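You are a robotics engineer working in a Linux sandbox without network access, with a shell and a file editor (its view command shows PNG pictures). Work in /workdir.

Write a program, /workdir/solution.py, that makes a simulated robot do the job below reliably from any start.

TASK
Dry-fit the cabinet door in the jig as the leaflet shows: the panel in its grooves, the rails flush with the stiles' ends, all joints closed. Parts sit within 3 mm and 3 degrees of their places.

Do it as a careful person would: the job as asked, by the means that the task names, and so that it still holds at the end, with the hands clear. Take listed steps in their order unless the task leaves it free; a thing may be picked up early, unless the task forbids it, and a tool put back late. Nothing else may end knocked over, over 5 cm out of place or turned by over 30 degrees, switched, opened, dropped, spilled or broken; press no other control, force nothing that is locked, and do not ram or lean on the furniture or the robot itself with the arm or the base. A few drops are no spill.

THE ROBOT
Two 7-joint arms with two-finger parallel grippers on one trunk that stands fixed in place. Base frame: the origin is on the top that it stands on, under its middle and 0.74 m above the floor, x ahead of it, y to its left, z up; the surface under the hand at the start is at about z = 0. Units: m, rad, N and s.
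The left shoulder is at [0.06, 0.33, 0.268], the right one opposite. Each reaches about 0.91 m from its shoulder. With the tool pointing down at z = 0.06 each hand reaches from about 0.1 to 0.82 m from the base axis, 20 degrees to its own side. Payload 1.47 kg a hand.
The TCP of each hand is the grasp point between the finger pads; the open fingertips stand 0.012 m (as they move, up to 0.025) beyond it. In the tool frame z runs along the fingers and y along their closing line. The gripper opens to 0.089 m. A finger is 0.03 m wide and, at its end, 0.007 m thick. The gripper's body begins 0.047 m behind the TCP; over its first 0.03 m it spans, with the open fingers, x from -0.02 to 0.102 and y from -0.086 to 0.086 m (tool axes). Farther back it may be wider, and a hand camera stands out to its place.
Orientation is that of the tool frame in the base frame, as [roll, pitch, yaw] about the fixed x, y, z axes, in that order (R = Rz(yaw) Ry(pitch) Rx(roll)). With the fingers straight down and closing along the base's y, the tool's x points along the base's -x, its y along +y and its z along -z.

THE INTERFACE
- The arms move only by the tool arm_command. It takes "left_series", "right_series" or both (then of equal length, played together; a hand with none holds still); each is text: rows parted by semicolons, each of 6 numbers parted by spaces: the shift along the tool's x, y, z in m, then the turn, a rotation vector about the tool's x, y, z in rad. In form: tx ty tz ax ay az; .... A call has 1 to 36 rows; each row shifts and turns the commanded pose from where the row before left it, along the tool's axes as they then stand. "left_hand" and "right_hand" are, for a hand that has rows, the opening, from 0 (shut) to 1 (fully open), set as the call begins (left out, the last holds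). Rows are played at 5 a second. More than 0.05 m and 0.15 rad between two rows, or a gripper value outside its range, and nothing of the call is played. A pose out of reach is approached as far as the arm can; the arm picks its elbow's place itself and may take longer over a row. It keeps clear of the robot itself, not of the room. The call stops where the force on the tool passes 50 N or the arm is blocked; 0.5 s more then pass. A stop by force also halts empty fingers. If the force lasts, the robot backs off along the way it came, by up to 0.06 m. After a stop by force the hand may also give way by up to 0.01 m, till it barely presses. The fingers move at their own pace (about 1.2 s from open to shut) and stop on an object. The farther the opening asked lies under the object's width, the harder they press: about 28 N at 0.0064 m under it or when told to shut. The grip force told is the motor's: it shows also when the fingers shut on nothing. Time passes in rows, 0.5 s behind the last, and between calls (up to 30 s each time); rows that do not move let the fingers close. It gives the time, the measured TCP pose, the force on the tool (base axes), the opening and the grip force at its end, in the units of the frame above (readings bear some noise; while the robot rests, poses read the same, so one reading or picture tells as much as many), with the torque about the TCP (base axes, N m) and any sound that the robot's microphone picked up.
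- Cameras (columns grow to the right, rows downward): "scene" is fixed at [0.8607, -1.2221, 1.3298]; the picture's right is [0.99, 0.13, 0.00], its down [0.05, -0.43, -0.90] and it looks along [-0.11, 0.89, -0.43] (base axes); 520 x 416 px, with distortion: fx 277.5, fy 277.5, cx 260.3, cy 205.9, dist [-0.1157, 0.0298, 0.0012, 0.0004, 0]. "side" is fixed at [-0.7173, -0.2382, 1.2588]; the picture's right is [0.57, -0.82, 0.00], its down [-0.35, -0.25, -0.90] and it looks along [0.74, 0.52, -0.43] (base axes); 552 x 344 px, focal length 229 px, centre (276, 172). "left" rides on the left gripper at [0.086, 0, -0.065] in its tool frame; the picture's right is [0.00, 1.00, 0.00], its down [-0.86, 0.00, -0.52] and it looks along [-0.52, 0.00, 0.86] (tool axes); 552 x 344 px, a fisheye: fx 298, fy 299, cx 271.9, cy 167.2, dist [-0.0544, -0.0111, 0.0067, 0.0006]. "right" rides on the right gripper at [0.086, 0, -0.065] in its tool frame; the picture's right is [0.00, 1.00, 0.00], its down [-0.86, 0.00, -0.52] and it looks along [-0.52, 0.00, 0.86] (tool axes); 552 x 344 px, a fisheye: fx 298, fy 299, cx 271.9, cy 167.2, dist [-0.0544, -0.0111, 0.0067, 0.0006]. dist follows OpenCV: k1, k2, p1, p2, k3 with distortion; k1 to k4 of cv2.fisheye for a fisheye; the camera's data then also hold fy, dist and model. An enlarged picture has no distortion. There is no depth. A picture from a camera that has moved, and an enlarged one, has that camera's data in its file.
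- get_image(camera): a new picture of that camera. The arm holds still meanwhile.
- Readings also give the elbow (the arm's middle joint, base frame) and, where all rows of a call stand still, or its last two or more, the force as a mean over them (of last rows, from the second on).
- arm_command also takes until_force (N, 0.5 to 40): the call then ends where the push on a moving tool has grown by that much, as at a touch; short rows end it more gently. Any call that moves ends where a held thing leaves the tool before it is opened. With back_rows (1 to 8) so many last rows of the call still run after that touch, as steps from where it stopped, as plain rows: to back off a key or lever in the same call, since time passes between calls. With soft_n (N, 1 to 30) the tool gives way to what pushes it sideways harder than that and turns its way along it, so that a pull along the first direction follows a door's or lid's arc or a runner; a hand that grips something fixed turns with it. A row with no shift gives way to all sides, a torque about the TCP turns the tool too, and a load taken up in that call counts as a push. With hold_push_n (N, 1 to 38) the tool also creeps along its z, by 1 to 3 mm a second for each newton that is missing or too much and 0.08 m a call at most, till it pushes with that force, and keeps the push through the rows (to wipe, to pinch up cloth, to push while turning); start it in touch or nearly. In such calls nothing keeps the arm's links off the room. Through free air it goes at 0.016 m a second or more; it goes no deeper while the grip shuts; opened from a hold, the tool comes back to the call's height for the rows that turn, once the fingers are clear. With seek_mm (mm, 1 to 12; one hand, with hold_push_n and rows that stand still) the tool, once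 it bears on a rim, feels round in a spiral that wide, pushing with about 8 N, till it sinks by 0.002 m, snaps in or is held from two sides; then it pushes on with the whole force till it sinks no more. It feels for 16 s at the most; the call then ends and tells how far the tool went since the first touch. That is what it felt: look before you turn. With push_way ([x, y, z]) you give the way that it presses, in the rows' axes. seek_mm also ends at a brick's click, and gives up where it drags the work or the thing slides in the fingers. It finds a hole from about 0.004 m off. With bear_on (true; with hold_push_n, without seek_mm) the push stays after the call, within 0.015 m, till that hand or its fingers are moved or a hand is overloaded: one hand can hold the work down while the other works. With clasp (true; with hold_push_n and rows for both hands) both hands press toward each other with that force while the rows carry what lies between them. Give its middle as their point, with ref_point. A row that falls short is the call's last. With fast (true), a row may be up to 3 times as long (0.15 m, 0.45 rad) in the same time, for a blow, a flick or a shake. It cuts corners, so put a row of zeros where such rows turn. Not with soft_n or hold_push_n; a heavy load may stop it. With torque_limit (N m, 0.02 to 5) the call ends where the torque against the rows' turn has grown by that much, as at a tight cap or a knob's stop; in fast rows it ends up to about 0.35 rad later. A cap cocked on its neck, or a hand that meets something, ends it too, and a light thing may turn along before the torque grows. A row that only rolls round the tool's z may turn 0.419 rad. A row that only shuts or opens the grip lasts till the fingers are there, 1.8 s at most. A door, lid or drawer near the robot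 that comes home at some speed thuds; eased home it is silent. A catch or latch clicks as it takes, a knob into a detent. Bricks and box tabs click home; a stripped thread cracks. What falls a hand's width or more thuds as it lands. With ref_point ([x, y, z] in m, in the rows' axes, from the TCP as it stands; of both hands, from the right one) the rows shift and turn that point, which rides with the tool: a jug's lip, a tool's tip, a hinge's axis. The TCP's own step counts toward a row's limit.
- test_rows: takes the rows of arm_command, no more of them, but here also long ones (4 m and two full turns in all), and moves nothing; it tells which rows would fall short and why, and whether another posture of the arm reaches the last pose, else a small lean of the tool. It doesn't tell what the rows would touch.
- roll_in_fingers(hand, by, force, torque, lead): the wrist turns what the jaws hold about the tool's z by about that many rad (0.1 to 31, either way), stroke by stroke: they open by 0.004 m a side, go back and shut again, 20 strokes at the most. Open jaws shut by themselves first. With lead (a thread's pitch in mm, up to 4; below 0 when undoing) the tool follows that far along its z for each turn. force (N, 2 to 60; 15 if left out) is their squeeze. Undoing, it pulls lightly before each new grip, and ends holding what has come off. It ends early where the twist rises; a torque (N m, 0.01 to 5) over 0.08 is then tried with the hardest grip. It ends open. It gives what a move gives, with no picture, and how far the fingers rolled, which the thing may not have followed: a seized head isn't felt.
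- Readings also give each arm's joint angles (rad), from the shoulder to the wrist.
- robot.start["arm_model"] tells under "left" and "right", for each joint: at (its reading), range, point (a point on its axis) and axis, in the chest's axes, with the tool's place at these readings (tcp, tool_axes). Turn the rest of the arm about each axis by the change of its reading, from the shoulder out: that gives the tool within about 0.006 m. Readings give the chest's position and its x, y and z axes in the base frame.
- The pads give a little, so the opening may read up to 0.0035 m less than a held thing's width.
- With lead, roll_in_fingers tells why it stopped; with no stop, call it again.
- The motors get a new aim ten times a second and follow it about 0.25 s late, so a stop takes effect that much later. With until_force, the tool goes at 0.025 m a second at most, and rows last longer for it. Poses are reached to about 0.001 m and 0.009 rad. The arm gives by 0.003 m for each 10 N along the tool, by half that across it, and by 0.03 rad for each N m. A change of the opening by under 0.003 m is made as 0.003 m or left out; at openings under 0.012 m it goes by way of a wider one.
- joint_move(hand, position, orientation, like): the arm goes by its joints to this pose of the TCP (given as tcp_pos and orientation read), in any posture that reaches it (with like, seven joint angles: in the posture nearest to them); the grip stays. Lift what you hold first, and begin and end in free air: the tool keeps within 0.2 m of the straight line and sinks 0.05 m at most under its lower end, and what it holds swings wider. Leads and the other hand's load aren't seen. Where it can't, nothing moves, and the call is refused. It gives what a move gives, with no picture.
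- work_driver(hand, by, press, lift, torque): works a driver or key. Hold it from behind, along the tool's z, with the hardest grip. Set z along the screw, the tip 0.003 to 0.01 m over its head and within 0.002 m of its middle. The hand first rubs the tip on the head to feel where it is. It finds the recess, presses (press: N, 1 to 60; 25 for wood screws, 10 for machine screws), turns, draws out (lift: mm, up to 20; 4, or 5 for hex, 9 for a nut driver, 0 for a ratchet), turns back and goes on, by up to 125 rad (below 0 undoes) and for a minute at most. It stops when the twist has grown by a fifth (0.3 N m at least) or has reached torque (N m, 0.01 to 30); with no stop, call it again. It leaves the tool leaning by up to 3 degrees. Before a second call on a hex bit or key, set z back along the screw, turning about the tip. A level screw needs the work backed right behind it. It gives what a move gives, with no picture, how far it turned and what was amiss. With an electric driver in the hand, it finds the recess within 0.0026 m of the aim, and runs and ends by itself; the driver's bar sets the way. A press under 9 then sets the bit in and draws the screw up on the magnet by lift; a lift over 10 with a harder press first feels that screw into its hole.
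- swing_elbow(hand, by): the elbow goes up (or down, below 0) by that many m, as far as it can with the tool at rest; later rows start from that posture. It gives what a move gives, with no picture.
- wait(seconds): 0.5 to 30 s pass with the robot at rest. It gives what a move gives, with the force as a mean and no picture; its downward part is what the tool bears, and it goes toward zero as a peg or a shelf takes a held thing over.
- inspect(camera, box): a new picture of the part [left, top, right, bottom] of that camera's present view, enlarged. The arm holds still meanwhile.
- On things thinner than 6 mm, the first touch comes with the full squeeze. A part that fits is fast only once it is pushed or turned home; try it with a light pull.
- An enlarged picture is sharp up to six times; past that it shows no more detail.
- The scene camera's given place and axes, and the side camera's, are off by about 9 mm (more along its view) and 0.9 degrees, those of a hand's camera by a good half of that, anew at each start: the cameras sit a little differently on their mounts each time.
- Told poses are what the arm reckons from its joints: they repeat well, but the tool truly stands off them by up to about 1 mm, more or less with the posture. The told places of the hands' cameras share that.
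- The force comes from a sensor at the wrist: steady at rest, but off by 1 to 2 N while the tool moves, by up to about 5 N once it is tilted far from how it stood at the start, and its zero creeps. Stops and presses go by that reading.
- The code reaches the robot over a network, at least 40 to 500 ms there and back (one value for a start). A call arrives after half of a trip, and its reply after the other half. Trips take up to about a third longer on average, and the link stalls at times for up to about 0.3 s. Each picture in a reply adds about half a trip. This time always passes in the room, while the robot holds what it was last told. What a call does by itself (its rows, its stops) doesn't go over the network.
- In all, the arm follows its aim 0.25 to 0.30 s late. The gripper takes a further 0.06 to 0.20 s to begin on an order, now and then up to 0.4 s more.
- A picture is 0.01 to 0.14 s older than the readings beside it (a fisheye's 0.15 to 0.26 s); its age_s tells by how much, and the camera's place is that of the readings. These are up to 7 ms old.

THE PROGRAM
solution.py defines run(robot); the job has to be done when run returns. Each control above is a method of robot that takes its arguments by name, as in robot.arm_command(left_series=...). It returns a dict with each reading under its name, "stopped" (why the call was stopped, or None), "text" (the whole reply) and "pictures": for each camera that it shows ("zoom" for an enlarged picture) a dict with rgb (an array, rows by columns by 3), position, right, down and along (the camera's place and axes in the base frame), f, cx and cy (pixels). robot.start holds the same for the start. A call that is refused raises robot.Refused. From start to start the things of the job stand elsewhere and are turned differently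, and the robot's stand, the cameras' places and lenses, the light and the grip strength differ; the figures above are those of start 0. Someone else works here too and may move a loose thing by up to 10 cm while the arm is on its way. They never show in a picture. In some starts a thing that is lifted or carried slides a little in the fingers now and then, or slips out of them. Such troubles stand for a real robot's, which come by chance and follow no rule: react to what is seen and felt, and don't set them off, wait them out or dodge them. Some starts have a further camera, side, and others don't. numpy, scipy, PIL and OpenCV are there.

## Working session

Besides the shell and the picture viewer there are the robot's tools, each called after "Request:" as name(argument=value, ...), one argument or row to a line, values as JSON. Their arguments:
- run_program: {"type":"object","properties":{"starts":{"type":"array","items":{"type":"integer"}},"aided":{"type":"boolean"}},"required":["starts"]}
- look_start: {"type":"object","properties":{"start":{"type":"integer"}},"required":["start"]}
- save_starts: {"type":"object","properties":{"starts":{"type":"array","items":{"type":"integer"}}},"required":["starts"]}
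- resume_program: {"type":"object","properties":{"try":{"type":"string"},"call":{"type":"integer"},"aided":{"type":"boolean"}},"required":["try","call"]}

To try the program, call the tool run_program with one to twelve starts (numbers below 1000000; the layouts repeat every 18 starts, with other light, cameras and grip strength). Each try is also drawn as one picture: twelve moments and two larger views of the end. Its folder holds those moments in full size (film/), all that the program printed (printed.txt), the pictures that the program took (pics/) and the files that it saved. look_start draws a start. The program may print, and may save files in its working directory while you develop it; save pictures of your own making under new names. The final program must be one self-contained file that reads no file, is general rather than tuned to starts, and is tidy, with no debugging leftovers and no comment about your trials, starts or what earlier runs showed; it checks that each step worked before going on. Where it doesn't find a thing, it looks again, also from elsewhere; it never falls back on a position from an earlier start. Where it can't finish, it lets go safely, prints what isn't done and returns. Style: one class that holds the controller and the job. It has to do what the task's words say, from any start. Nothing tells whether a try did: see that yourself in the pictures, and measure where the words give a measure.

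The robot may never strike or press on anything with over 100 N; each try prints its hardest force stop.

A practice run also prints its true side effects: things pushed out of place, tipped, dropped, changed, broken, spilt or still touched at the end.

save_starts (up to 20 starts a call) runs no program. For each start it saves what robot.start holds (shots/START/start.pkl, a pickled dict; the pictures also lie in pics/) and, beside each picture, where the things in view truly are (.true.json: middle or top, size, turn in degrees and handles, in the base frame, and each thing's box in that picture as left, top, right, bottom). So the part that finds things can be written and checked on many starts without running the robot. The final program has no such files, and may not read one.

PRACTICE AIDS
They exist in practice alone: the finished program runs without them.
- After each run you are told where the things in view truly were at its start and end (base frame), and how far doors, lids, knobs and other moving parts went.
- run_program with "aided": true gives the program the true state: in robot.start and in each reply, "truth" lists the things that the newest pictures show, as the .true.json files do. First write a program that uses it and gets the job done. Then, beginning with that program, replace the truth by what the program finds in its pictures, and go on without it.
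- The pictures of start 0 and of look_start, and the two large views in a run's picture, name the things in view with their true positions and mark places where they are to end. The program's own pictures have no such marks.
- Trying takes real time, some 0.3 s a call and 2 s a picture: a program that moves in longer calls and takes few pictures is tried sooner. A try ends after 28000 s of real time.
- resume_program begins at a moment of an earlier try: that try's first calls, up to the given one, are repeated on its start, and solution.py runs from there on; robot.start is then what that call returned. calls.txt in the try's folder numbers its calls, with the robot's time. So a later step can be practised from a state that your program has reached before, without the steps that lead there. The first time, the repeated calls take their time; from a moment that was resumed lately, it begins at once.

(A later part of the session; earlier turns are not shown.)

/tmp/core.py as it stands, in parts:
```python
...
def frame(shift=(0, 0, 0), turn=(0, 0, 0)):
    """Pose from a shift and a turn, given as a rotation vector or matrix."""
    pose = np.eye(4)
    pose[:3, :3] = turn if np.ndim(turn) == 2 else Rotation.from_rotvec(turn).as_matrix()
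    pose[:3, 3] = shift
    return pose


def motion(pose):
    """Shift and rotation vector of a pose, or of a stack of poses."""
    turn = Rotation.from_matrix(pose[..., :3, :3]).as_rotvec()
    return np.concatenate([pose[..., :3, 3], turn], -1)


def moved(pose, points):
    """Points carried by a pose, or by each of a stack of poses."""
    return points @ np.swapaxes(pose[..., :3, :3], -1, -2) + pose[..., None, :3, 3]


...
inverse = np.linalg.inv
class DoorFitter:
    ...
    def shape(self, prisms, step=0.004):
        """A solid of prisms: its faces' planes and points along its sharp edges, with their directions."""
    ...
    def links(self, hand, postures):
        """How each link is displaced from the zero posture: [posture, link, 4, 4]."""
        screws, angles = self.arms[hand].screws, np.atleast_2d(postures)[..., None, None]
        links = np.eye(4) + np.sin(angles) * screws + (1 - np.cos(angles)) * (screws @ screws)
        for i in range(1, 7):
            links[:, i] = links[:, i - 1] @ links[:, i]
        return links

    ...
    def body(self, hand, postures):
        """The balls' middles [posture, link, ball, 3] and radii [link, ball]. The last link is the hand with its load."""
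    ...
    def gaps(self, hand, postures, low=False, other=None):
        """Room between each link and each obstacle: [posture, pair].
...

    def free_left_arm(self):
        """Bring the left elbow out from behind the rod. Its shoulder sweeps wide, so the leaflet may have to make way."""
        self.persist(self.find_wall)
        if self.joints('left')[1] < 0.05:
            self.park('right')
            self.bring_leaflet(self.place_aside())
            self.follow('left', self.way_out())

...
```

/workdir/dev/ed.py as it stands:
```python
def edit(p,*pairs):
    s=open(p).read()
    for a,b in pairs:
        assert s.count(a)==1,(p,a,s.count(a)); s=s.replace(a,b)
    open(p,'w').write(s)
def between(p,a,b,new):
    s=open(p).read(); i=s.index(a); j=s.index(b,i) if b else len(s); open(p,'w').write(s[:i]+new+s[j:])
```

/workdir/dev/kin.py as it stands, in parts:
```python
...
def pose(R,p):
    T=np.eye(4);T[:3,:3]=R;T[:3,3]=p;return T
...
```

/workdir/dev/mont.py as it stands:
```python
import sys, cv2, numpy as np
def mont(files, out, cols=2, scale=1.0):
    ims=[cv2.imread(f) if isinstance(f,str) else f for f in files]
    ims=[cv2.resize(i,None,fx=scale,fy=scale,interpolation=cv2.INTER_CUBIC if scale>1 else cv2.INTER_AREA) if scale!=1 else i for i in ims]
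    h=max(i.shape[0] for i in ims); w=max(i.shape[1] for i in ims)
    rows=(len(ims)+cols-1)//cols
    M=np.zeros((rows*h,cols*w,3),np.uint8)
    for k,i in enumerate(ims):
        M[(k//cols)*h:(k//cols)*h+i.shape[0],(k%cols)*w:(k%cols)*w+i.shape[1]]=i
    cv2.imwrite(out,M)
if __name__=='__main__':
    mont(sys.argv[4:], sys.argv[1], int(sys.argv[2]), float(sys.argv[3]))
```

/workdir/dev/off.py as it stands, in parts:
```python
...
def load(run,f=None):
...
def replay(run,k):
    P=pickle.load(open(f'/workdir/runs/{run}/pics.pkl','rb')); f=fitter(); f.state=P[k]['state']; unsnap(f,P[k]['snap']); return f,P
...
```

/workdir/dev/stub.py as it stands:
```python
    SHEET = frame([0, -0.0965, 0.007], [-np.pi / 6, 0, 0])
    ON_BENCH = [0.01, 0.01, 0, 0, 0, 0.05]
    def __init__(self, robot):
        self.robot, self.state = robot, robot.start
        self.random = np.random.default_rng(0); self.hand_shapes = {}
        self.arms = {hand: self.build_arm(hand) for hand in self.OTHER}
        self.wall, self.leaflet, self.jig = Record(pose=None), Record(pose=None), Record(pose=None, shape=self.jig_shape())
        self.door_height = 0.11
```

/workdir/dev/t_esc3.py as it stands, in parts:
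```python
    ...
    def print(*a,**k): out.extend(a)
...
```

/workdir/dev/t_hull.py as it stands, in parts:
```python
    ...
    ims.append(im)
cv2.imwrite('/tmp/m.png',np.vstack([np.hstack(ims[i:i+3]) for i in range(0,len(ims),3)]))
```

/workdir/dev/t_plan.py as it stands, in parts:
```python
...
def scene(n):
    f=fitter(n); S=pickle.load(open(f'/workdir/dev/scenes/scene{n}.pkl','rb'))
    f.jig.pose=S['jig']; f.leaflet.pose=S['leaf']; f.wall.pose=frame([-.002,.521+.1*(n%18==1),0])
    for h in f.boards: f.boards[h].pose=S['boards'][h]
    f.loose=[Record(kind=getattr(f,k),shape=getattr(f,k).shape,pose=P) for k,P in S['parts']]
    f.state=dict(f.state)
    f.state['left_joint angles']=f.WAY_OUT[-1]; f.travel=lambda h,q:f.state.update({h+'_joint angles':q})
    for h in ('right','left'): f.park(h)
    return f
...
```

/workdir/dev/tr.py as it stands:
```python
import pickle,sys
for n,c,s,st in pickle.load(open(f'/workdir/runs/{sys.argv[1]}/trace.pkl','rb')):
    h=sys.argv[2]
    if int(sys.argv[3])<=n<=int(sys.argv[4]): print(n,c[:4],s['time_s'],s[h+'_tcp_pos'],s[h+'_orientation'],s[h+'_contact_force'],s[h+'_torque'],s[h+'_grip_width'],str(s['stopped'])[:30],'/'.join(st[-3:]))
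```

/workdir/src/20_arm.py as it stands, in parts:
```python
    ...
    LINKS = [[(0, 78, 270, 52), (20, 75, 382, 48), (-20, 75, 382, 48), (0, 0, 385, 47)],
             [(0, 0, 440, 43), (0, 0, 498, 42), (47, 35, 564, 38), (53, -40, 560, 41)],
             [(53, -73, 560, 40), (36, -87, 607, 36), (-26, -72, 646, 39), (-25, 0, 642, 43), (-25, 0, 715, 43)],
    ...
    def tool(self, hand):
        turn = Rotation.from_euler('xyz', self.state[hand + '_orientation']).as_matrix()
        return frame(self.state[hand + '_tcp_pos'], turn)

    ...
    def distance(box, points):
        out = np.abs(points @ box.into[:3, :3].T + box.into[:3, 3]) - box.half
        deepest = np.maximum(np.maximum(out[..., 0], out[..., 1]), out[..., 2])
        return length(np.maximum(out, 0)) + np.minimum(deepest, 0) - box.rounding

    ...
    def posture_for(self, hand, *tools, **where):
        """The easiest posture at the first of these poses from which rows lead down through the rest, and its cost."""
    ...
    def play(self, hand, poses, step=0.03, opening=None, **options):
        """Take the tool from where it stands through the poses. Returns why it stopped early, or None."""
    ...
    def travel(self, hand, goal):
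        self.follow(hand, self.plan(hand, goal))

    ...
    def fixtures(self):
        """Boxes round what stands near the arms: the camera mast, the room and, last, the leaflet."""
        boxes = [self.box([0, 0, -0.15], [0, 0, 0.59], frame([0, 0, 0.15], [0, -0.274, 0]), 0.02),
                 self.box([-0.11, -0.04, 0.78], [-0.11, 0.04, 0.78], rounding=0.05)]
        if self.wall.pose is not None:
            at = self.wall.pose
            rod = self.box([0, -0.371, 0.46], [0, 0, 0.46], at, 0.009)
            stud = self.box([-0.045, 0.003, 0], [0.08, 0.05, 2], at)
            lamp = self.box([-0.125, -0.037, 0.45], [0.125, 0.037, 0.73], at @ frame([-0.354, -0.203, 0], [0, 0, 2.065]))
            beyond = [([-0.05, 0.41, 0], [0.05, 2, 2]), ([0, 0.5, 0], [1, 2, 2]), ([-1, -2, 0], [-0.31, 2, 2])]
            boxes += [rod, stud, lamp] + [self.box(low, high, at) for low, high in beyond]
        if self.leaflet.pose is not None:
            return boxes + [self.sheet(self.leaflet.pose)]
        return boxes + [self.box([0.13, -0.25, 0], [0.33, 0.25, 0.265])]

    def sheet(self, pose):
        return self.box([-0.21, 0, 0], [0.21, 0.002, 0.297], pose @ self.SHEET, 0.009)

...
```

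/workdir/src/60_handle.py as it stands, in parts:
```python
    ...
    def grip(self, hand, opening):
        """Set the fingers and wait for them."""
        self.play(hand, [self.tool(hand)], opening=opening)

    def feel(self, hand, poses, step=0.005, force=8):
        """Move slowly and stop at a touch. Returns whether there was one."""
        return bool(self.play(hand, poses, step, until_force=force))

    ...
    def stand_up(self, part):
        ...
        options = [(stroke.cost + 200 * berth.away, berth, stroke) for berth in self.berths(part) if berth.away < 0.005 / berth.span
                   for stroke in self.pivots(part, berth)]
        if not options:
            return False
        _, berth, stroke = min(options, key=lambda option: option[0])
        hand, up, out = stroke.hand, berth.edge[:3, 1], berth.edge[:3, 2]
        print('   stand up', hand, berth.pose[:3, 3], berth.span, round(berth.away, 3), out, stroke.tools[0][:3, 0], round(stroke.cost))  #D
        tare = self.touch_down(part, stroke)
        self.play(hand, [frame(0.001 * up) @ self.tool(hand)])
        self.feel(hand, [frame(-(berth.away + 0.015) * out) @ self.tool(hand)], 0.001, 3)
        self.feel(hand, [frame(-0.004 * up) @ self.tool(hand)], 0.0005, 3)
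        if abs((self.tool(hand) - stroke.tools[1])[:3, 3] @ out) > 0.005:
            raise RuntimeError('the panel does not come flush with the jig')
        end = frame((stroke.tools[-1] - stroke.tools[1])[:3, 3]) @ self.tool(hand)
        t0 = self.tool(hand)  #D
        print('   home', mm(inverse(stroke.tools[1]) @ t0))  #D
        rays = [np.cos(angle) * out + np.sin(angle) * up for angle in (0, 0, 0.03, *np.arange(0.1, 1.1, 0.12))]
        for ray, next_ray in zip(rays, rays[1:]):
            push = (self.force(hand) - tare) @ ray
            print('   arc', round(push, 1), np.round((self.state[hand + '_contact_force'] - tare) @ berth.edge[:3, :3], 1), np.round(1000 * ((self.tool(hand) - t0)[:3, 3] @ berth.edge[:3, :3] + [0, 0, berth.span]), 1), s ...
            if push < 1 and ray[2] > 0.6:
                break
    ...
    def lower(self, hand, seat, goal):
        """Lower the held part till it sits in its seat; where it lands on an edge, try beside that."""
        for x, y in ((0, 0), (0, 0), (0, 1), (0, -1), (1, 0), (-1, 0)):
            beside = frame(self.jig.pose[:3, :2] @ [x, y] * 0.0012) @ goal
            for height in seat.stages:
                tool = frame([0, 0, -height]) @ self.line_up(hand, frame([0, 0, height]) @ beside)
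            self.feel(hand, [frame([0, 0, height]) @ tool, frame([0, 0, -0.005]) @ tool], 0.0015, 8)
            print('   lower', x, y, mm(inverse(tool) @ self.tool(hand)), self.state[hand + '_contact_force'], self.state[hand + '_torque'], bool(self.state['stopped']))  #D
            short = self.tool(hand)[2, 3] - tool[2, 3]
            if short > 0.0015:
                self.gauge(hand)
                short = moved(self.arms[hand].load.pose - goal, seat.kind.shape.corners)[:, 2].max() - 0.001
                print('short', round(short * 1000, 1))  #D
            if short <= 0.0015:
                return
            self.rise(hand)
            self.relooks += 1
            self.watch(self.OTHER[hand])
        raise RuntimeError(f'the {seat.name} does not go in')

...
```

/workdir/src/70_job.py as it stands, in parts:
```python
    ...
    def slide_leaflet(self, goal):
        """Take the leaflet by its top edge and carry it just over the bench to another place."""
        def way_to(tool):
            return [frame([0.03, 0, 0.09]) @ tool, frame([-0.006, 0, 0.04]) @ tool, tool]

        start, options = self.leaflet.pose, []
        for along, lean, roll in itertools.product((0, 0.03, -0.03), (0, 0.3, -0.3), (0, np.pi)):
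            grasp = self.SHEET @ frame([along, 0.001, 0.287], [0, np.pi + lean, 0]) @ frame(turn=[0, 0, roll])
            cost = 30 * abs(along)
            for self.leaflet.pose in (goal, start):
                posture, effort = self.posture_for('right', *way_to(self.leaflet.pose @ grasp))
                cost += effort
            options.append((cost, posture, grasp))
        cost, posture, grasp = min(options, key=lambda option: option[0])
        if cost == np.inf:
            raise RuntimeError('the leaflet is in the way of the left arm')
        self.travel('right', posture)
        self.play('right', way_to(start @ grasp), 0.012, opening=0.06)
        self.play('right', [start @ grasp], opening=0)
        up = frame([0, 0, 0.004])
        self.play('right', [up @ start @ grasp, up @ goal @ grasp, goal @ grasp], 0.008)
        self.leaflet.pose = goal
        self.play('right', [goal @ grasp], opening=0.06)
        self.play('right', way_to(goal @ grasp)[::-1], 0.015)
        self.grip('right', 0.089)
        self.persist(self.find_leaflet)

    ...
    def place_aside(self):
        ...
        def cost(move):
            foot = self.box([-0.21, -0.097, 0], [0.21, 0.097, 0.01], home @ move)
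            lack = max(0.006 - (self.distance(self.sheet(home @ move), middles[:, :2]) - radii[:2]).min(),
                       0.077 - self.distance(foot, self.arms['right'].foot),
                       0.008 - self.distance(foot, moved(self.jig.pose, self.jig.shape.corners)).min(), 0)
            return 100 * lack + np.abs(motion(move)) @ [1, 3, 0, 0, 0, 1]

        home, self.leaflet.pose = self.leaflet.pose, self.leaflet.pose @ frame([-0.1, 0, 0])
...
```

```bash
cd /workdir && cat > /tmp/e.py <<'E'
from ed import *
edit('src/20_arm.py',('(0, 0, 498, 42)','(-5, 22, 520, 60), (0, 0, 498, 42)'),('[-0.045, 0.003, 0], [0.08, 0.05, 2]','[-0.045, 0.003, 0], [0.06, 0.05, 2]'))
between('src/70_job.py','        start, options = self.leaflet.pose, []',"        self.grip('right', 0.089)",'''        start, options = self.leaflet.pose, []
        self.leaflet.pose = min(start, goal, key=lambda pose: pose[1, 3])
        for along, lean, roll in itertools.product((0, 0.03, -0.03), (0, 0.3, -0.3), (0, np.pi)):
            grasp = self.SHEET @ frame([along, 0.001, 0.287], [0, np.pi + lean, 0]) @ frame(turn=[0, 0, roll])
            posture, cost = self.posture_for('right', *way_to(start @ grasp), *way_to(goal @ grasp)[::-1])
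            options.append((cost + 30 * abs(along), posture, grasp))
        self.leaflet.pose, (cost, posture, grasp) = start, min(options, key=lambda option: option[0])
        if cost == np.inf:
            raise RuntimeError('the right hand cannot move the leaflet')
        self.travel('right', posture)
        self.grip('right', 0.06)
        if not self.feel('right', way_to(start @ grasp)):
            self.grip('right', 0)
            up = frame([0, 0, 0.004])
            self.feel('right', [up @ start @ grasp, up @ goal @ grasp, goal @ grasp], force=10)
            self.grip('right', 0.06)
        self.leaflet.pose = self.tool('right') @ inverse(grasp)
        self.play('right', way_to(self.tool('right'))[::-1], 0.015)
''')
edit('src/60_handle.py',('''            self.feel(hand, [frame([0, 0, height]) @ tool, frame([0, 0, -0.005]) @ tool], 0.0015, 8)
''','''            for level in [*np.arange(0.004, height - 0.005, 0.025)[::-1], -0.005]:
                if self.feel(hand, [frame([0, 0, level]) @ tool], 0.0015, 8):
                    break
'''))
E
dev/py /tmp/e.py; timeout 570 dev/py dev/t_esc3.py 6 1 17 0 2 4 5 7 9 12 14 16; cat dev/t_carry.py
```

```text
6 [0.165 0.003] 1.52 slide [-0.06 -0.03  0.12] [ 2.3 -1.3] 25 (1, 'rod', 0.013) | 2 (0, 'leaflet', 0.052) | slide [ 0.  0. -0.] [ 2.4 -0.9] (2, 'rod', 0.06) 28
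1 [0.19  0.045] 1.71 slide [-0.09  0.    0.  ] [ 2.2 -1.2] 12 (1, 'rod', 0.014) | 8 (0, 'leaflet', -0.001) | slide [0. 0. 0.] [ 2.1 -0.5] (2, 'rod', 0.06) 24
17 [0.198 0.042] 1.54 slide [-0.1  -0.01  0.  ] [ 1.9 -0.7] 26 (1, 'rod', 0.012) | slide [ 0. -0.  0.] [ 1.6 -0.3] (0, 'leaflet', 0.054) 21
0 [0.197 0.043] 1.4 slide [ 0.   -0.03 -0.  ] [ 1.5 -0.4] 26 (1, 'rod', 0.012) | slide [ 0.  0. -0.] [ 1.6 -0.4] (2, 'rod', 0.06) 21
2 [ 0.184 -0.006] 1.62 slide [-0.06 -0.02  0.  ] [ 2.3 -1.2] 24 (1, 'rod', 0.012) | 2 (6, 'loose', 0.06) | slide [-0. -0.  0.] [ 1.6 -0.7] (2, 'rod', 0.06) 25
4 [0.206 0.033] 1.61 slide [-0.09  0.   -0.  ] [ 1.6 -0.7] 29 (1, 'rod', 0.012) | 2 (0, 'leaflet', 0.056) | slide [-0.  0. -0.] [ 1.6 -0.4] (2, 'rod', 0.06) 22
5 [0.174 0.041] 1.55 slide [-0.1  -0.02  0.12] [ 1.9 -0.8] 21 (1, 'rod', 0.013) | 3 (0, 'leaflet', 0.053) | slide [0. 0. 0.] [ 1.6 -0.4] (2, 'rod', 0.06) 23
7 [0.169 0.016] 1.54 slide [-0.07 -0.03  0.  ] [ 2.2 -0.7] 22 (1, 'rod', 0.013) | 3 (6, 'loose', 0.056) | slide [0. 0. 0.] [ 2.3 -0.4] (2, 'rod', 0.06) 24
9 [0.197 0.014] 1.61 slide [-0.08 -0.01 -0.  ] [ 1.6 -0.8] 23 (1, 'rod', 0.012) | 2 (0, 'leaflet', 0.047) | slide [ 0.  0. -0.] [ 1.6 -0.5] (0, 'leaflet', 0.055) 25
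12 [ 0.196 -0.036] 1.41 slide [-0.02 -0.   -0.  ] [ 1.6 -0.9] 27 (1, 'rod', 0.012) | slide [-0. -0. -0.] [ 1.6 -0.8] (2, 'rod', 0.06) 17
14 [ 0.186 -0.047] 1.5 15 (1, 'rod', 0.013) | (2, 'rod', 0.06) 16
16 [ 0.177 -0.046] 1.52 8 (1, 'rod', 0.013) | (2, 'rod', 0.06) 11
from off import *
import core
from fake import Fake
from builtins import print
def dry(f):
    k=Fake(14,core); k.f=f; k.st=dict(f.state); f.robot=k; f.sight=lambda *a:None; f.check_grips=lambda:None; k.carry=[]
    f.force=lambda h:np.zeros(3)
    put=k.put
    def put2(h,q):
        if f.arms[h].load: k.carry.append((f.forward(h,q)[0][0]@f.arms[h].load.in_hand)[:3,3])
        return put(h,q)
    k.put=put2
    def grip(h,o): k.st=f.state=dict(k.st); f.state[h+'_grip_width']=o or f.want
    f.grip=grip; take=f.take
    def take2(part,hold,p): f.want=hold.grasp.width; take(part,hold,p); k.first=getattr(k,'first',k.calls+k.swings)
    f.take=take2; core.print=lambda *a,**k:None; core.mm=mm
    return k
def cases(runs):
    for r in runs:
        P=pickle.load(open(f'runs/{r}/pics.pkl','rb'))
        for i,c in enumerate(P):
            if c['stack'][-3:]==['fetch','take','sight'] and 'examine' in P[i-1]['stack']:
                f=fitter(); f.state=P[i-1]['state']; unsnap(f,c['snap'])
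                seat=[s for s in f.seats if not s.part][0]; tcp=np.array(P[i+1]['state'][c['hand']+'_tcp_pos'])
                part=min([p for p in f.loose if p.kind is seat.kind],key=lambda p:length(p.pose[:3,3]-tcp))
                tr=f.travel; f.travel=lambda *a:None
                for h in f.arms: f.arms[h].rest=None; f.park(h)
                f.travel=tr
                yield r,i,f,part,seat
if __name__=='__main__':
  for r,i,f,part,seat in cases(sys.argv[1:]):
    k=dry(f); t=time.time(); at=part.pose
    try:
        g,h,m=f.choose_holds(part,seat)
        f.fetch(part,g,h,m); f.travel(h.hand,h.postures[-1]); C=np.array(k.carry)
        print(r[4:],i,seat.kind.name,show(g,at),m and h.hand[0] or '-',f'calls {k.calls+k.swings-k.first} rows {len(C)} len {length(np.diff(C,axis=0)).sum():.2f}',np.round(C.min(0)[:2],2),np.round(C.max(0),2),f'{time.time()-t:.0f}s',flush=True)
    except Exception as e: print(r,i,'FAIL',repr(e))
```

```bash
cd /workdir && sed -E 's/<[0-9]+>(<[0-9]+>)+/&/' runs/032_start3/log.txt | awk '/695 Setback/,/1[0-9][0-9][0-9] panel/' | grep -v "check\|arc" | cut -c1-190; echo; awk '/dragged None \[-1.2, 4.8/,/[0-9] panel [lr]/' runs/032_start12/log.txt | grep -v "check\|arc" | cut -c1-190
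```

```text
695 Setback: the panel slipped out of the left hand.
<92><93><94><95>   find panel [0.73, 0.73, 0.73]
<96><97><98>   examine panel 0.77 [-0.3 1.2 -0.2|-8 0 6]
759 panel None None
   drag right panel [0.4503 0.3154 0.0174] to [0.57   0.16   0.0174] -0.0 [ 0.0066  0.3644 -0.9312] 0.069 4
<99>   sight right 0.72 [-0.1 -0.2 2.4|-0 0 -0]
   touch right [-1.3 0.6 -2.0|-1 1 5] [-0.2 -0.3  0.8]
   dragged None [-1.6, 0.7, 2.8] [-0.11, -0.04, -0.04] [-4.4 -5.9 21.4|5 -6 -7]
<100><101><102><103>   find panel [0.78, 0.77, 0.77]
<104><105><106>   examine panel 0.74 [0.3 -1.3 0.1|5 2 -0]
805 panel None None
   drag left panel [0.508  0.2625 0.003 ] to [0.5622 0.1368 0.003 ] -0.31 [-0.0959  0.0277 -0.995 ] 0.069 5
<107>   sight left 0.85 [0.5 0.5 -0.3|-0 0 -0]
   touch left [-0.6 0.1 -0.3|-0 -1 -0] [ 0.   0.1 -0.1]
!! 833 arm_command stopped in row 3 (left hand): the held thing left the tool; the commanded pose is now the measured one [1.279, 1.019, -1.189, 1.878, 1.031, 1.148, -0.845]
   dragged stopped in row 3 (left hand): the held thing left the tool; the commanded pose is now the measured one [0.0, -1.0, -0.5] [0.09, -0.04, -0.06] [-15.7 -34.9 -0.1|-12 18 -89]
<108><109><110><111>   find panel [0.75, 0.75, 0.75]
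<112><113><114>   examine panel 0.75 [1.2 -2.0 -0.1|-25 4 -25]
882 panel None None
   stand up left [0.5411 0.1413 0.003 ] 0.094 0.051 [0.5585 0.8295 0.    ] [0.558  0.8289 0.04  ] 1
<115>   sight left 0.8 [-0.7 -0.9 0.3|0 0 0]
   touch left [0.1 0.9 0.0|-0 -1 2] [-0.1  0.4  0.3]
898 Setback: the panel does not come flush with the jig.
<118><119><120><121>   find panel [0.82, 0.82, 0.81]
<122><123><124>   examine panel 0.73 [0.2 -2.0 -0.3|3 4 -5]
947 panel None None
   stand up left [0.5079 0.1636 0.003 ] 0.094 0.037 [0.5585 0.8295 0.    ] [0.558  0.8289 0.04  ] 2
<125>   sight left 0.87 [-0.3 0.1 0.8|-0 0 0]
   touch left [0.1 0.2 -0.4|5 -3 1] [-0.4  0.6  0.6]
969 Setback: the panel does not come flush with the jig.
<128><129><130><131>   find panel [0.79, 0.79, 0.79]
<132><133><134>   examine panel 0.69 [0.7 1.1 -0.5|-1 -2 22]
1057 panel None None

   dragged None [-1.2, 4.8, 9.1] [0.22, 0.19, -0.04] [-3.8 -2.4 1.0|6 -6 -2]
<110><111><112><113>   find panel [0.81, 0.8, 0.8]
<114><115><116>   examine panel 0.75 [0.3 -0.9 0.7|-65 4 -22]
928 panel None None
   stand up left [0.5945 0.0963 0.003 ] 0.094 0.043 [0.0608 0.9981 0.    ] [0.0608 0.9973 0.04  ] 0
<117>   sight left 0.79 [0.1 0.5 0.2|-0 0 0]
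   touch left [-0.8 0.3 -0.0|-1 -7 -0] [ 0.  -0.1  0.4]
939 Setback: the panel does not come flush with the jig.
<120><121><122><123>   find panel [0.77, 0.77, 0.76]
<124><125><126>   examine panel 0.79 [-0.1 1.7 0.9|21 -0 0]
975 panel None None
   stand up left [0.5945 0.0963 0.003 ] 0.094 0.026 [0.0608 0.9981 0.    ] [0.0608 0.9973 0.04  ] 0
<127>   sight left 0.76 [-0.1 -0.5 0.3|0 -0 -0]
   touch left [0.4 0.4 0.1|2 -0 -1] [-0.5  0.1  0.3]
   home [0.9 -0.1 0.3|2 -2 -1]
<137>   end None [-0.1  0.2 -0.2] [-0.5 0.7 -0.2|-0 2 -0] 
<138><139><140><141>   find panel [0.79, 0.79, 0.75]
<142><143><144>   examine panel 0.79 [-0.2 4.6 0.0|-7 -1 -32]
1046 panel None None
   stand up left [0.5945 0.0963 0.003 ] 0.094 0.004 [0.0608 0.9981 0.    ] [0.0608 0.9973 0.04  ] 0
<145>   sight left 0.86 [-0.3 -0.4 0.7|-0 -0 -0]
   touch left [-0.1 0.4 0.1|1 -5 -1] [ 0.  -0.1  0.5]
   home [-1.3 0.8 0.0|-1 -5 -1]
<155>   end None [0.3 0.1 0.2] [-0.5 -1.0 0.1|-1 -6 1] 
<156><157><158>   find panel [0.82, 0.82, 0.62]
<159><160><161>   examine panel 0.81 [-1.5 0.4 1.5|7 -1 7]
1113 panel r w6 o[32, 32] t[-22   0 -28] lean15 c4 None
```

```bash
cd /workdir; cat > /tmp/a.py <<'E'
from off import *
from builtins import print
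for d in sorted(glob.glob('/workdir/runs/032_*')):
    run=d.split('/')[-1]; f,P=replay(run,9); T=pickle.load(open(d+'/trace.pkl','rb'))
    Q=np.array([t[2]['left_joint angles'] for t in T if t[3][-3:-1]==['free_left_arm','follow']])
    if not len(Q): continue
    g=f.gaps('left',Q).reshape(len(Q),7,-1); k=g[:,1,11].argmin()
    X=moved(f.leaflet.pose@f.SHEET,np.c_[np.linspace(-.21,.21,85),np.zeros(85),np.full(85,.299)]); m,r=f.body('left',Q[k]); D=cdist(m[0,1],X)-r[1][:,None]; j=D.min(0).argmin()
    print(run,(g[:,1,[3,5,11]].min(0)/1.5).round(3),(g[:,0,11].min()/5).round(3),Q[k][:3],((moved(inverse(f.links('left',Q[k])[0,2]),X[j:j+1])[0]-f.arms['left'].foot)*[1000,-1000,1000]).round())
ims=[]
for run,ks in (('032_start3',(115,118,125,128)),('032_start12',(117,120,127,128))):
    f,P=replay(run,0); ims+=[cv2.resize(P[k]['rgb'][:,:,::-1],(400,400)) for k in ks]
f,P=replay('032_start12',0); ims+=[cv2.resize(P[k]['rgb'][:,:,::-1],(400,400)) for k in (131,133,135,137)]
cv2.imwrite('/tmp/m.png',np.vstack([np.hstack(ims[i:i+4]) for i in (0,4,8)]))
E
dev/py /tmp/a.py; python3 dev/tr.py 032_start3 left 893 898 | cut -c1-140; python3 dev/tr.py 032_start12 left 934 939 | cut -c1-140; grep -E "arc|end " runs/032_start12/log.txt | cut -c1-90
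```

```text
032_start0 [0.022 0.008 0.017] 0.009 [-1.667 -1.292  0.705] [ -7. 107. 521.]
032_start1 [0.052 0.007 0.06 ] 0.017 [-0.215 -1.079  0.316] [ 66. 171. 246.]
032_start12 [0.023 0.007 0.022] 0.011 [-1.593 -1.347  0.653] [  9. 111. 524.]
032_start14 [0.06  0.007 0.06 ] 0.047 [-1.567 -0.211  0.496] [-100.  153.  300.]
032_start17 [0.023 0.007 0.015] 0.013 [-1.676 -1.279  0.696] [-10. 103. 506.]
032_start2 [0.022 0.013 0.017] 0.014 [-1.625 -1.255  0.728] [-12. 104. 501.]
032_start3 [0.023 0.005 0.017] 0.01 [-1.712 -1.241  0.709] [-24. 103. 510.]
032_start4 [0.024 0.005 0.015] 0.008 [-1.616 -1.306  0.667] [ -4. 104. 509.]
032_start5 [0.029 0.003 0.007] 0.005 [-1.686 -1.255  0.414] [-52.  75. 500.]
032_start6 [0.026 0.005 0.003] 0.006 [-1.649 -1.269  0.613] [-33.  83. 501.]
032_start7 [0.026 0.003 0.058] 0.012 [-1.34  -1.283  0.457] [ -1. 137. 469.]
893 arm_ 1966.6 [0.6103, 0.2425, 0.0222] [-3.142, -0.039, 0.976] [0.3, -0.7, -0.1] [0.02, -0.01, -0.03] 0.056 stopped in row 7 (left hand): 
894 wait 1967.7 [0.6103, 0.2426, 0.0222] [-3.142, -0.039, 0.976] [0.1, -0.7, -0.2] [0.03, -0.02, -0.03] 0.056 None stand_up/touch_down/force
895 arm_ 1968.5 [0.6093, 0.2426, 0.0235] [-3.142, -0.039, 0.976] [0.3, -0.9, -0.6] [0.08, 0.01, -0.03] 0.056 None <genexpr>/stand_up/play
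896 arm_ 1976.3 [0.5897, 0.2125, 0.0224] [-3.142, -0.039, 0.976] [0.3, -0.3, 0.2] [0.02, 0.0, -0.02] 0.056 None stand_up/feel/play
897 arm_ 1977.8 [0.588, 0.2109, 0.0224] [-3.141, -0.037, 0.974] [0.1, -0.9, 0.5] [0.01, 0.02, -0.05] 0.056 stopped in row 4 (left hand):  st
898 arm_ 1979.1 [0.5885, 0.2113, 0.0224] [3.141, -0.037, 0.975] [0.1, -0.6, 0.5] [0.03, 0.0, -0.03] 0.056 stopped in row 4 (left hand):  sta
934 arm_ 2011.8 [0.6016, 0.2092, 0.0263] [3.14, -0.035, 1.51] [0.6, -0.4, 0.1] [0.04, 0.11, -0.01] 0.0558 None touch_down/feel/play
935 arm_ 2014.3 [0.6017, 0.2092, 0.0222] [3.141, -0.033, 1.51] [-0.1, -0.6, 1.0] [0.1, 0.1, -0.01] 0.0558 stopped in row 9 (left hand):  tou
936 wait 2015.4 [0.6018, 0.2092, 0.0222] [3.14, -0.035, 1.51] [0.0, -0.4, 0.4] [0.07, 0.09, -0.01] 0.0558 None stand_up/touch_down/force
937 arm_ 2016.2 [0.6017, 0.2093, 0.023] [3.14, -0.035, 1.51] [0.6, -0.7, -0.2] [0.1, 0.1, 0.01] 0.0558 None <genexpr>/stand_up/play
938 arm_ 2024.2 [0.5989, 0.1748, 0.0219] [3.14, -0.033, 1.509] [0.7, -0.6, 0.7] [0.0, 0.15, 0.02] 0.0558 stopped in row 36 (left hand): stan
939 arm_ 2025.8 [0.599, 0.1752, 0.0219] [-3.142, -0.033, 1.509] [0.7, -0.4, 1.2] [0.05, 0.18, 0.0] 0.0558 stopped in row 5 (left hand):  sta
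<128>   arc 0.7 [0.5 0.1 0.7] [-0.1  0.  93.8] 
<129>   arc 0.4 [0.2 0.1 0.4] [-0.1  0.  93.7] 
<130>   arc -0.1 [ 0.3 -0.3 -0.1] [ 0.   2.7 91.5] 
<131>   arc -0.1 [ 0.2 -0.1 -0.1] [ 0.3  9.2 90.2] 
<132>   arc 0.2 [0.4 0.1 0.2] [-0.2 20.5 87.9] 
<133>   arc 0.2 [ 0.4 -0.1  0.3] [-0.1 30.7 83.3] 
<134>   arc -0.4 [ 0.4 -0.1 -0.4] [-0.2 40.6 78.7] 
<135>   arc 0.4 [0.2 0.1 0.4] [-0.2 49.9 72.2] 
<136>   arc 0.3 [0.3 0.1 0.3] [-0.5 58.6 64.6] 
<137>   end None [-0.1  0.2 -0.2] [-0.5 0.7 -0.2|-0 2 -0] 
<146>   arc 0.4 [0.2 0.3 0.4] [ 0.  0. 94.] 
<147>   arc 2.1 [-0.9 -0.1  2.1] [ 0.4  0.1 94. ] 
<148>   arc 2.7 [-0.3 -0.4  2.7] [ 0.5  2.3 93.7] 
<149>   arc 3.1 [-0.2 -0.   3.1] [ 0.6  9.  93.6] 
<150>   arc 4.1 [0.2 0.5 4.1] [ 0.5 19.3 92.3] 
<151>   arc 5.1 [0.3 1.6 4.9] [ 0.5 30.9 89.3] 
<152>   arc 5.5 [0.2 2.2 5. ] [ 0.1 42.3 84.6] 
<153>   arc 4.5 [0.2 2.5 3.7] [-0.1 52.5 78.3] 
<154>   arc 0.0 [-0.3 -0.3  0.3] [ 1.  60.5 69.5] 
<155>   end None [0.3 0.1 0.2] [-0.5 -1.0 0.1|-1 -6 1] 
```

View /tmp/m.png

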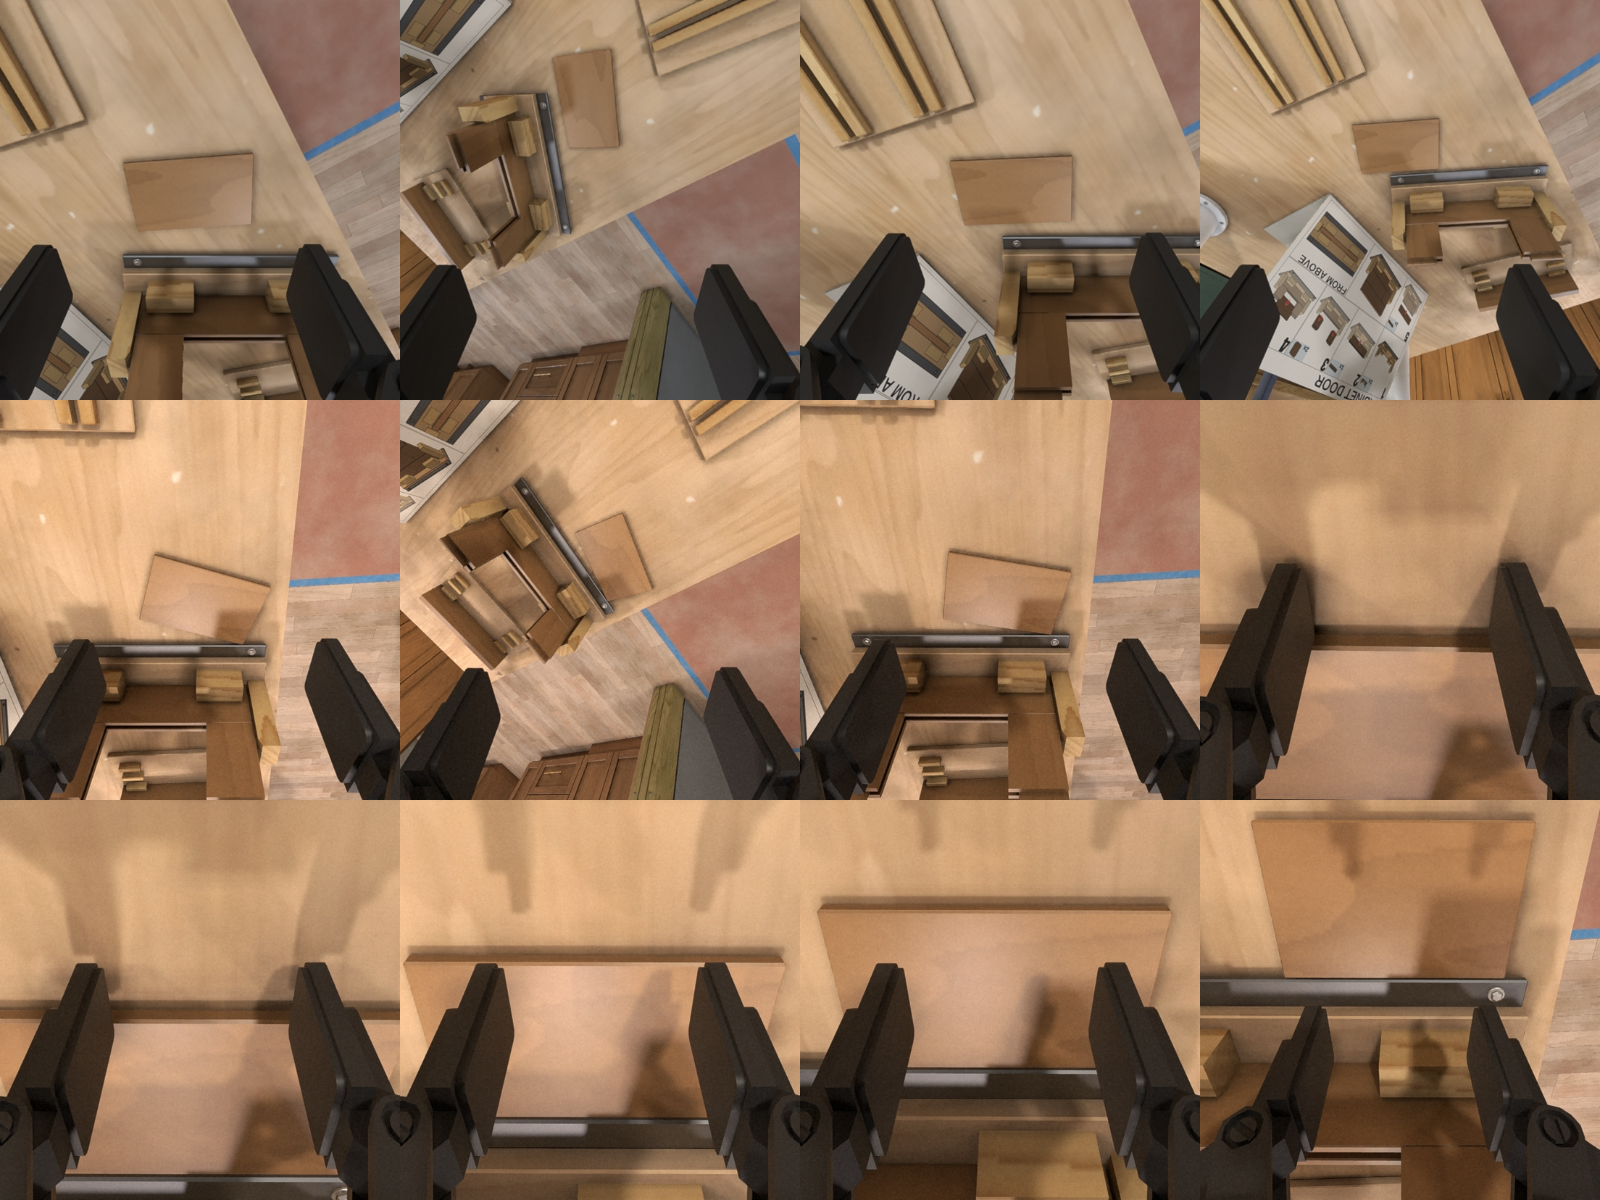

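```bash
cd /workdir && python3 - <<'E'
import pickle
for run,a,b in (('032_start3',896,898),('032_start3',965,969),('032_start12',938,939),('032_start12',982,990),('032_start3',830,833)):
  for n,c,s,st in pickle.load(open(f'runs/{run}/trace.pkl','rb')):
    if a<=n<=b: print(n,s['left_tcp_pos'],s['left_contact_force'],s['left_grip_width'],str(s['stopped'])[:150])
E
```

```text
896 [0.5897, 0.2125, 0.0224] [0.3, -0.3, 0.2] 0.056 None
897 [0.588, 0.2109, 0.0224] [0.1, -0.9, 0.5] 0.056 stopped in row 4 (left hand): the force on the tool changed by as much as was asked; the commanded pose now lies on the row's line, as far along as th
898 [0.5885, 0.2113, 0.0224] [0.1, -0.6, 0.5] 0.056 stopped in row 4 (left hand): the force on the tool changed by as much as was asked; the commanded pose now lies on the row's line, as far along as th
965 [0.5687, 0.2533, 0.0226] [-0.1, -0.5, 0.4] 0.056 None
966 [0.5687, 0.2534, 0.0237] [0.0, -0.7, -0.1] 0.056 None
967 [0.548, 0.2236, 0.0226] [0.2, -0.8, -0.4] 0.056 None
968 [0.5461, 0.2204, 0.0224] [-0.5, -1.1, 0.6] 0.056 stopped in row 6 (left hand): the force on the tool changed by as much as was asked; the commanded pose now lies on the row's line, as far along as th
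969 [0.5464, 0.2208, 0.0224] [0.2, -0.7, 0.2] 0.056 stopped in row 4 (left hand): the force on the tool changed by as much as was asked; the commanded pose now lies on the row's line, as far along as th
938 [0.5989, 0.1748, 0.0219] [0.7, -0.6, 0.7] 0.0558 stopped in row 36 (left hand): the force on the tool changed by as much as was asked; the commanded pose now lies on the row's line, as far along as t
939 [0.599, 0.1752, 0.0219] [0.7, -0.4, 1.2] 0.0558 stopped in row 5 (left hand): the force on the tool changed by as much as was asked; the commanded pose now lies on the row's line, as far along as th
982 [0.6008, 0.1935, 0.0221] [0.3, -0.4, 0.5] 0.0558 stopped in row 8 (left hand): the force on the tool changed by as much as was asked; the commanded pose now lies on the row's line, as far along as th
983 [0.6008, 0.1935, 0.0221] [0.2, -0.1, 0.3] 0.0558 None
984 [0.601, 0.1934, 0.0232] [0.1, -0.2, 0.1] 0.0558 None
985 [0.5983, 0.1574, 0.022] [0.4, 0.3, 0.1] 0.0558 stopped in row 36 (left hand): the force on the tool changed by as much as was asked; the commanded pose now lies on the row's line, as far along as t
986 [0.5982, 0.1582, 0.0219] [-0.1, -0.1, 0.6] 0.0558 stopped in row 5 (left hand): the force on the tool changed by as much as was asked; the commanded pose now lies on the row's line, as far along as th
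987 [0.5983, 0.158, 0.0219] [0.2, 0.5, 0.1] 0.0558 None
989 [0.5983, 0.1579, 0.0219] [0.4, 0.2, -0.1] 0.0558 None
990 [0.5983, 0.1579, 0.0219] [0.5, 0.2, 0.1] 0.0558 None
830 [0.4949, 0.2661, 0.0265] [-0.3, -0.8, 0.7] 0.0688 stopped in row 7 (left hand): the force on the tool changed by as much as was asked; the commanded pose now lies on the row's line, as far along as th
831 [0.495, 0.266, 0.0265] [0.2, -0.7, -0.5] 0.0688 None
832 [0.5538, 0.1818, 0.0248] [0.6, -1.5, 9.2] 0.0724 None
833 [0.5579, 0.1817, 0.0278] [0.0, -1.0, -0.5] 0.0692 stopped in row 3 (left hand): the held thing left the tool; the commanded pose is now the measured one
```

```bash
cd /workdir && cat > /tmp/e.py <<'E'
from ed import *
edit('src/20_arm.py',('(-5, 22, 520, 60), (0, 0, 498, 42)','(-22, 5, 525, 43), (0, 46, 518, 36)'))
edit('src/70_job.py',('''            lack = max(0.006 - (self.distance(self.sheet(home @ move), middles[:, :2]) - radii[:2]).min(),
                       0.077 - self.distance(foot, self.arms['right'].foot),
                       0.008 - self.distance(foot, moved(self.jig.pose, self.jig.shape.corners)).min(), 0)
            return 100 * lack + np.abs(motion(move)) @ [1, 3, 0, 0, 0, 1]
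''','''            lacks = [0.006 - (self.distance(self.sheet(home @ move), middles[:, 0]) - radii[0]).min(),
                     0.077 - self.distance(foot, self.arms['right'].foot),
                     0.008 - self.distance(foot, moved(self.jig.pose, self.jig.shape.corners)).min()]
            return 100 * np.maximum(lacks, 0).sum() + np.abs(motion(move)) @ [1, 3, 0, 0, 0, 1]
'''))
edit('src/60_handle.py',('''        self.play(hand, [frame(0.001 * up) @ self.tool(hand)])
        self.feel(hand, [frame(-(berth.away + 0.015) * out) @ self.tool(hand)], 0.001, 3)
        self.feel(hand, [frame(-0.004 * up) @ self.tool(hand)], 0.0005, 3)
        if abs((self.tool(hand) - stroke.tools[1])[:3, 3] @ out) > 0.005:
            raise RuntimeError('the panel does not come flush with the jig')
''','''        to_go = [1, berth.away + 0.01]
        while to_go[-1] < to_go[-2] - 0.001:
            self.play(hand, [frame(0.002 * (up + out)) @ self.tool(hand)])
            self.feel(hand, [frame(-(to_go[-1] + 0.008) * out) @ self.tool(hand)], 0.001, 3)
            self.feel(hand, [frame(-0.005 * up) @ self.tool(hand)], 0.0005, 3)
            to_go.append((self.tool(hand) - stroke.tools[1])[:3, 3] @ out)
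        print('   shoves', np.round(to_go, 4))  #D
        if abs(to_go[-1]) > 0.005:
            raise RuntimeError('the panel does not come flush with the jig')
'''))
E
dev/py /tmp/e.py; sed -i '/^ims=\[\]/,$d' /tmp/a.py; dev/py /tmp/a.py | cut -c1-50; timeout 500 dev/py dev/t_esc3.py 6 1 17 0 2 4 5 7 9 12
```

```text
032_start0 [0.025 0.007 0.017] 0.009 [-1.667 -1.29
032_start1 [0.052 0.005 0.06 ] 0.017 [-0.215 -1.07
032_start12 [0.026 0.006 0.021] 0.011 [-1.593 -1.3
032_start14 [0.06  0.005 0.06 ] 0.047 [-1.567 -0.2
032_start17 [0.026 0.006 0.016] 0.013 [-1.676 -1.2
032_start2 [0.026 0.011 0.019] 0.014 [-1.625 -1.25
032_start3 [0.028 0.004 0.019] 0.01 [-1.712 -1.241
032_start4 [0.028 0.004 0.015] 0.008 [-1.616 -1.30
032_start5 [0.034 0.003 0.019] 0.005 [-1.686 -1.25
032_start6 [0.032 0.004 0.009] 0.006 [-1.649 -1.26
032_start7 [0.031 0.003 0.059] 0.012 [-1.34  -1.28
6 [0.165 0.003] 1.52 slide [-0.06 -0.03  0.12] [ 2.3 -1.3] 29 (1, 'rod', 0.009) | 2 (0, 'leaflet', 0.056) | slide [ 0.  0. -0.] [ 2.4 -0.9] (2, 'rod', 0.06) 10
1 [0.19  0.045] 1.71 slide [-0.08 -0.    0.  ] [ 2.1 -1.1] 15 (1, 'rod', 0.011) | 3 (0, 'leaflet', 0.02) | slide [0. 0. 0.] [ 2.1 -0.8] (2, 'rod', 0.06) 23
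17 [0.198 0.042] 1.54 slide [-0.1  -0.01  0.  ] [ 1.9 -0.7] 28 (1, 'rod', 0.009) | slide [ 0. -0.  0.] [ 1.6 -0.3] (2, 'rod', 0.06) 8
0 [0.197 0.043] 1.4 slide [-0.1 -0.  -0. ] [ 1.7 -0.9] 28 (1, 'rod', 0.009) | slide [ 0.  0. -0.] [ 1.5 -0.5] (2, 'rod', 0.06) 7
2 [ 0.184 -0.006] 1.62 slide [-0.06 -0.02  0.  ] [ 2.3 -1.2] 28 (1, 'rod', 0.008) | 2 (2, 'rod', 0.06) | slide [-0. -0.  0.] [ 1.7 -0.7] (2, 'rod', 0.06) 8
4 [0.206 0.033] 1.61 slide [-0.09  0.   -0.  ] [ 1.6 -0.7] 32 (1, 'rod', 0.009) | 2 (6, 'loose', 0.059) | slide [-0.  0. -0.] [ 1.6 -0.4] (2, 'rod', 0.06) 8
5 [0.174 0.041] 1.55 slide [-0.1  -0.02  0.12] [ 1.9 -0.8] 25 (1, 'rod', 0.009) | 3 (0, 'leaflet', 0.054) | slide [0. 0. 0.] [ 1.6 -0.4] (2, 'rod', 0.06) 15
7 [0.169 0.016] 1.54 slide [-0.08 -0.03  0.12] [ 2.1 -0.7] 24 (1, 'rod', 0.01) | 3 (0, 'leaflet', 0.054) | slide [0. 0. 0.] [ 2.2 -0.4] (2, 'rod', 0.06) 10
9 [0.197 0.014] 1.61 slide [-0.07 -0.01 -0.  ] [ 2.3 -1.2] 29 (1, 'rod', 0.009) | 2 (2, 'rod', 0.06) | slide [ 0.  0. -0.] [ 1.6 -0.5] (2, 'rod', 0.06) 12
12 [ 0.196 -0.036] 1.41 slide [-0.02 -0.   -0.  ] [ 1.6 -0.9] 29 (1, 'rod', 0.008) | slide [-0. -0. -0.] [ 1.6 -0.8] (2, 'rod', 0.06) 6
```

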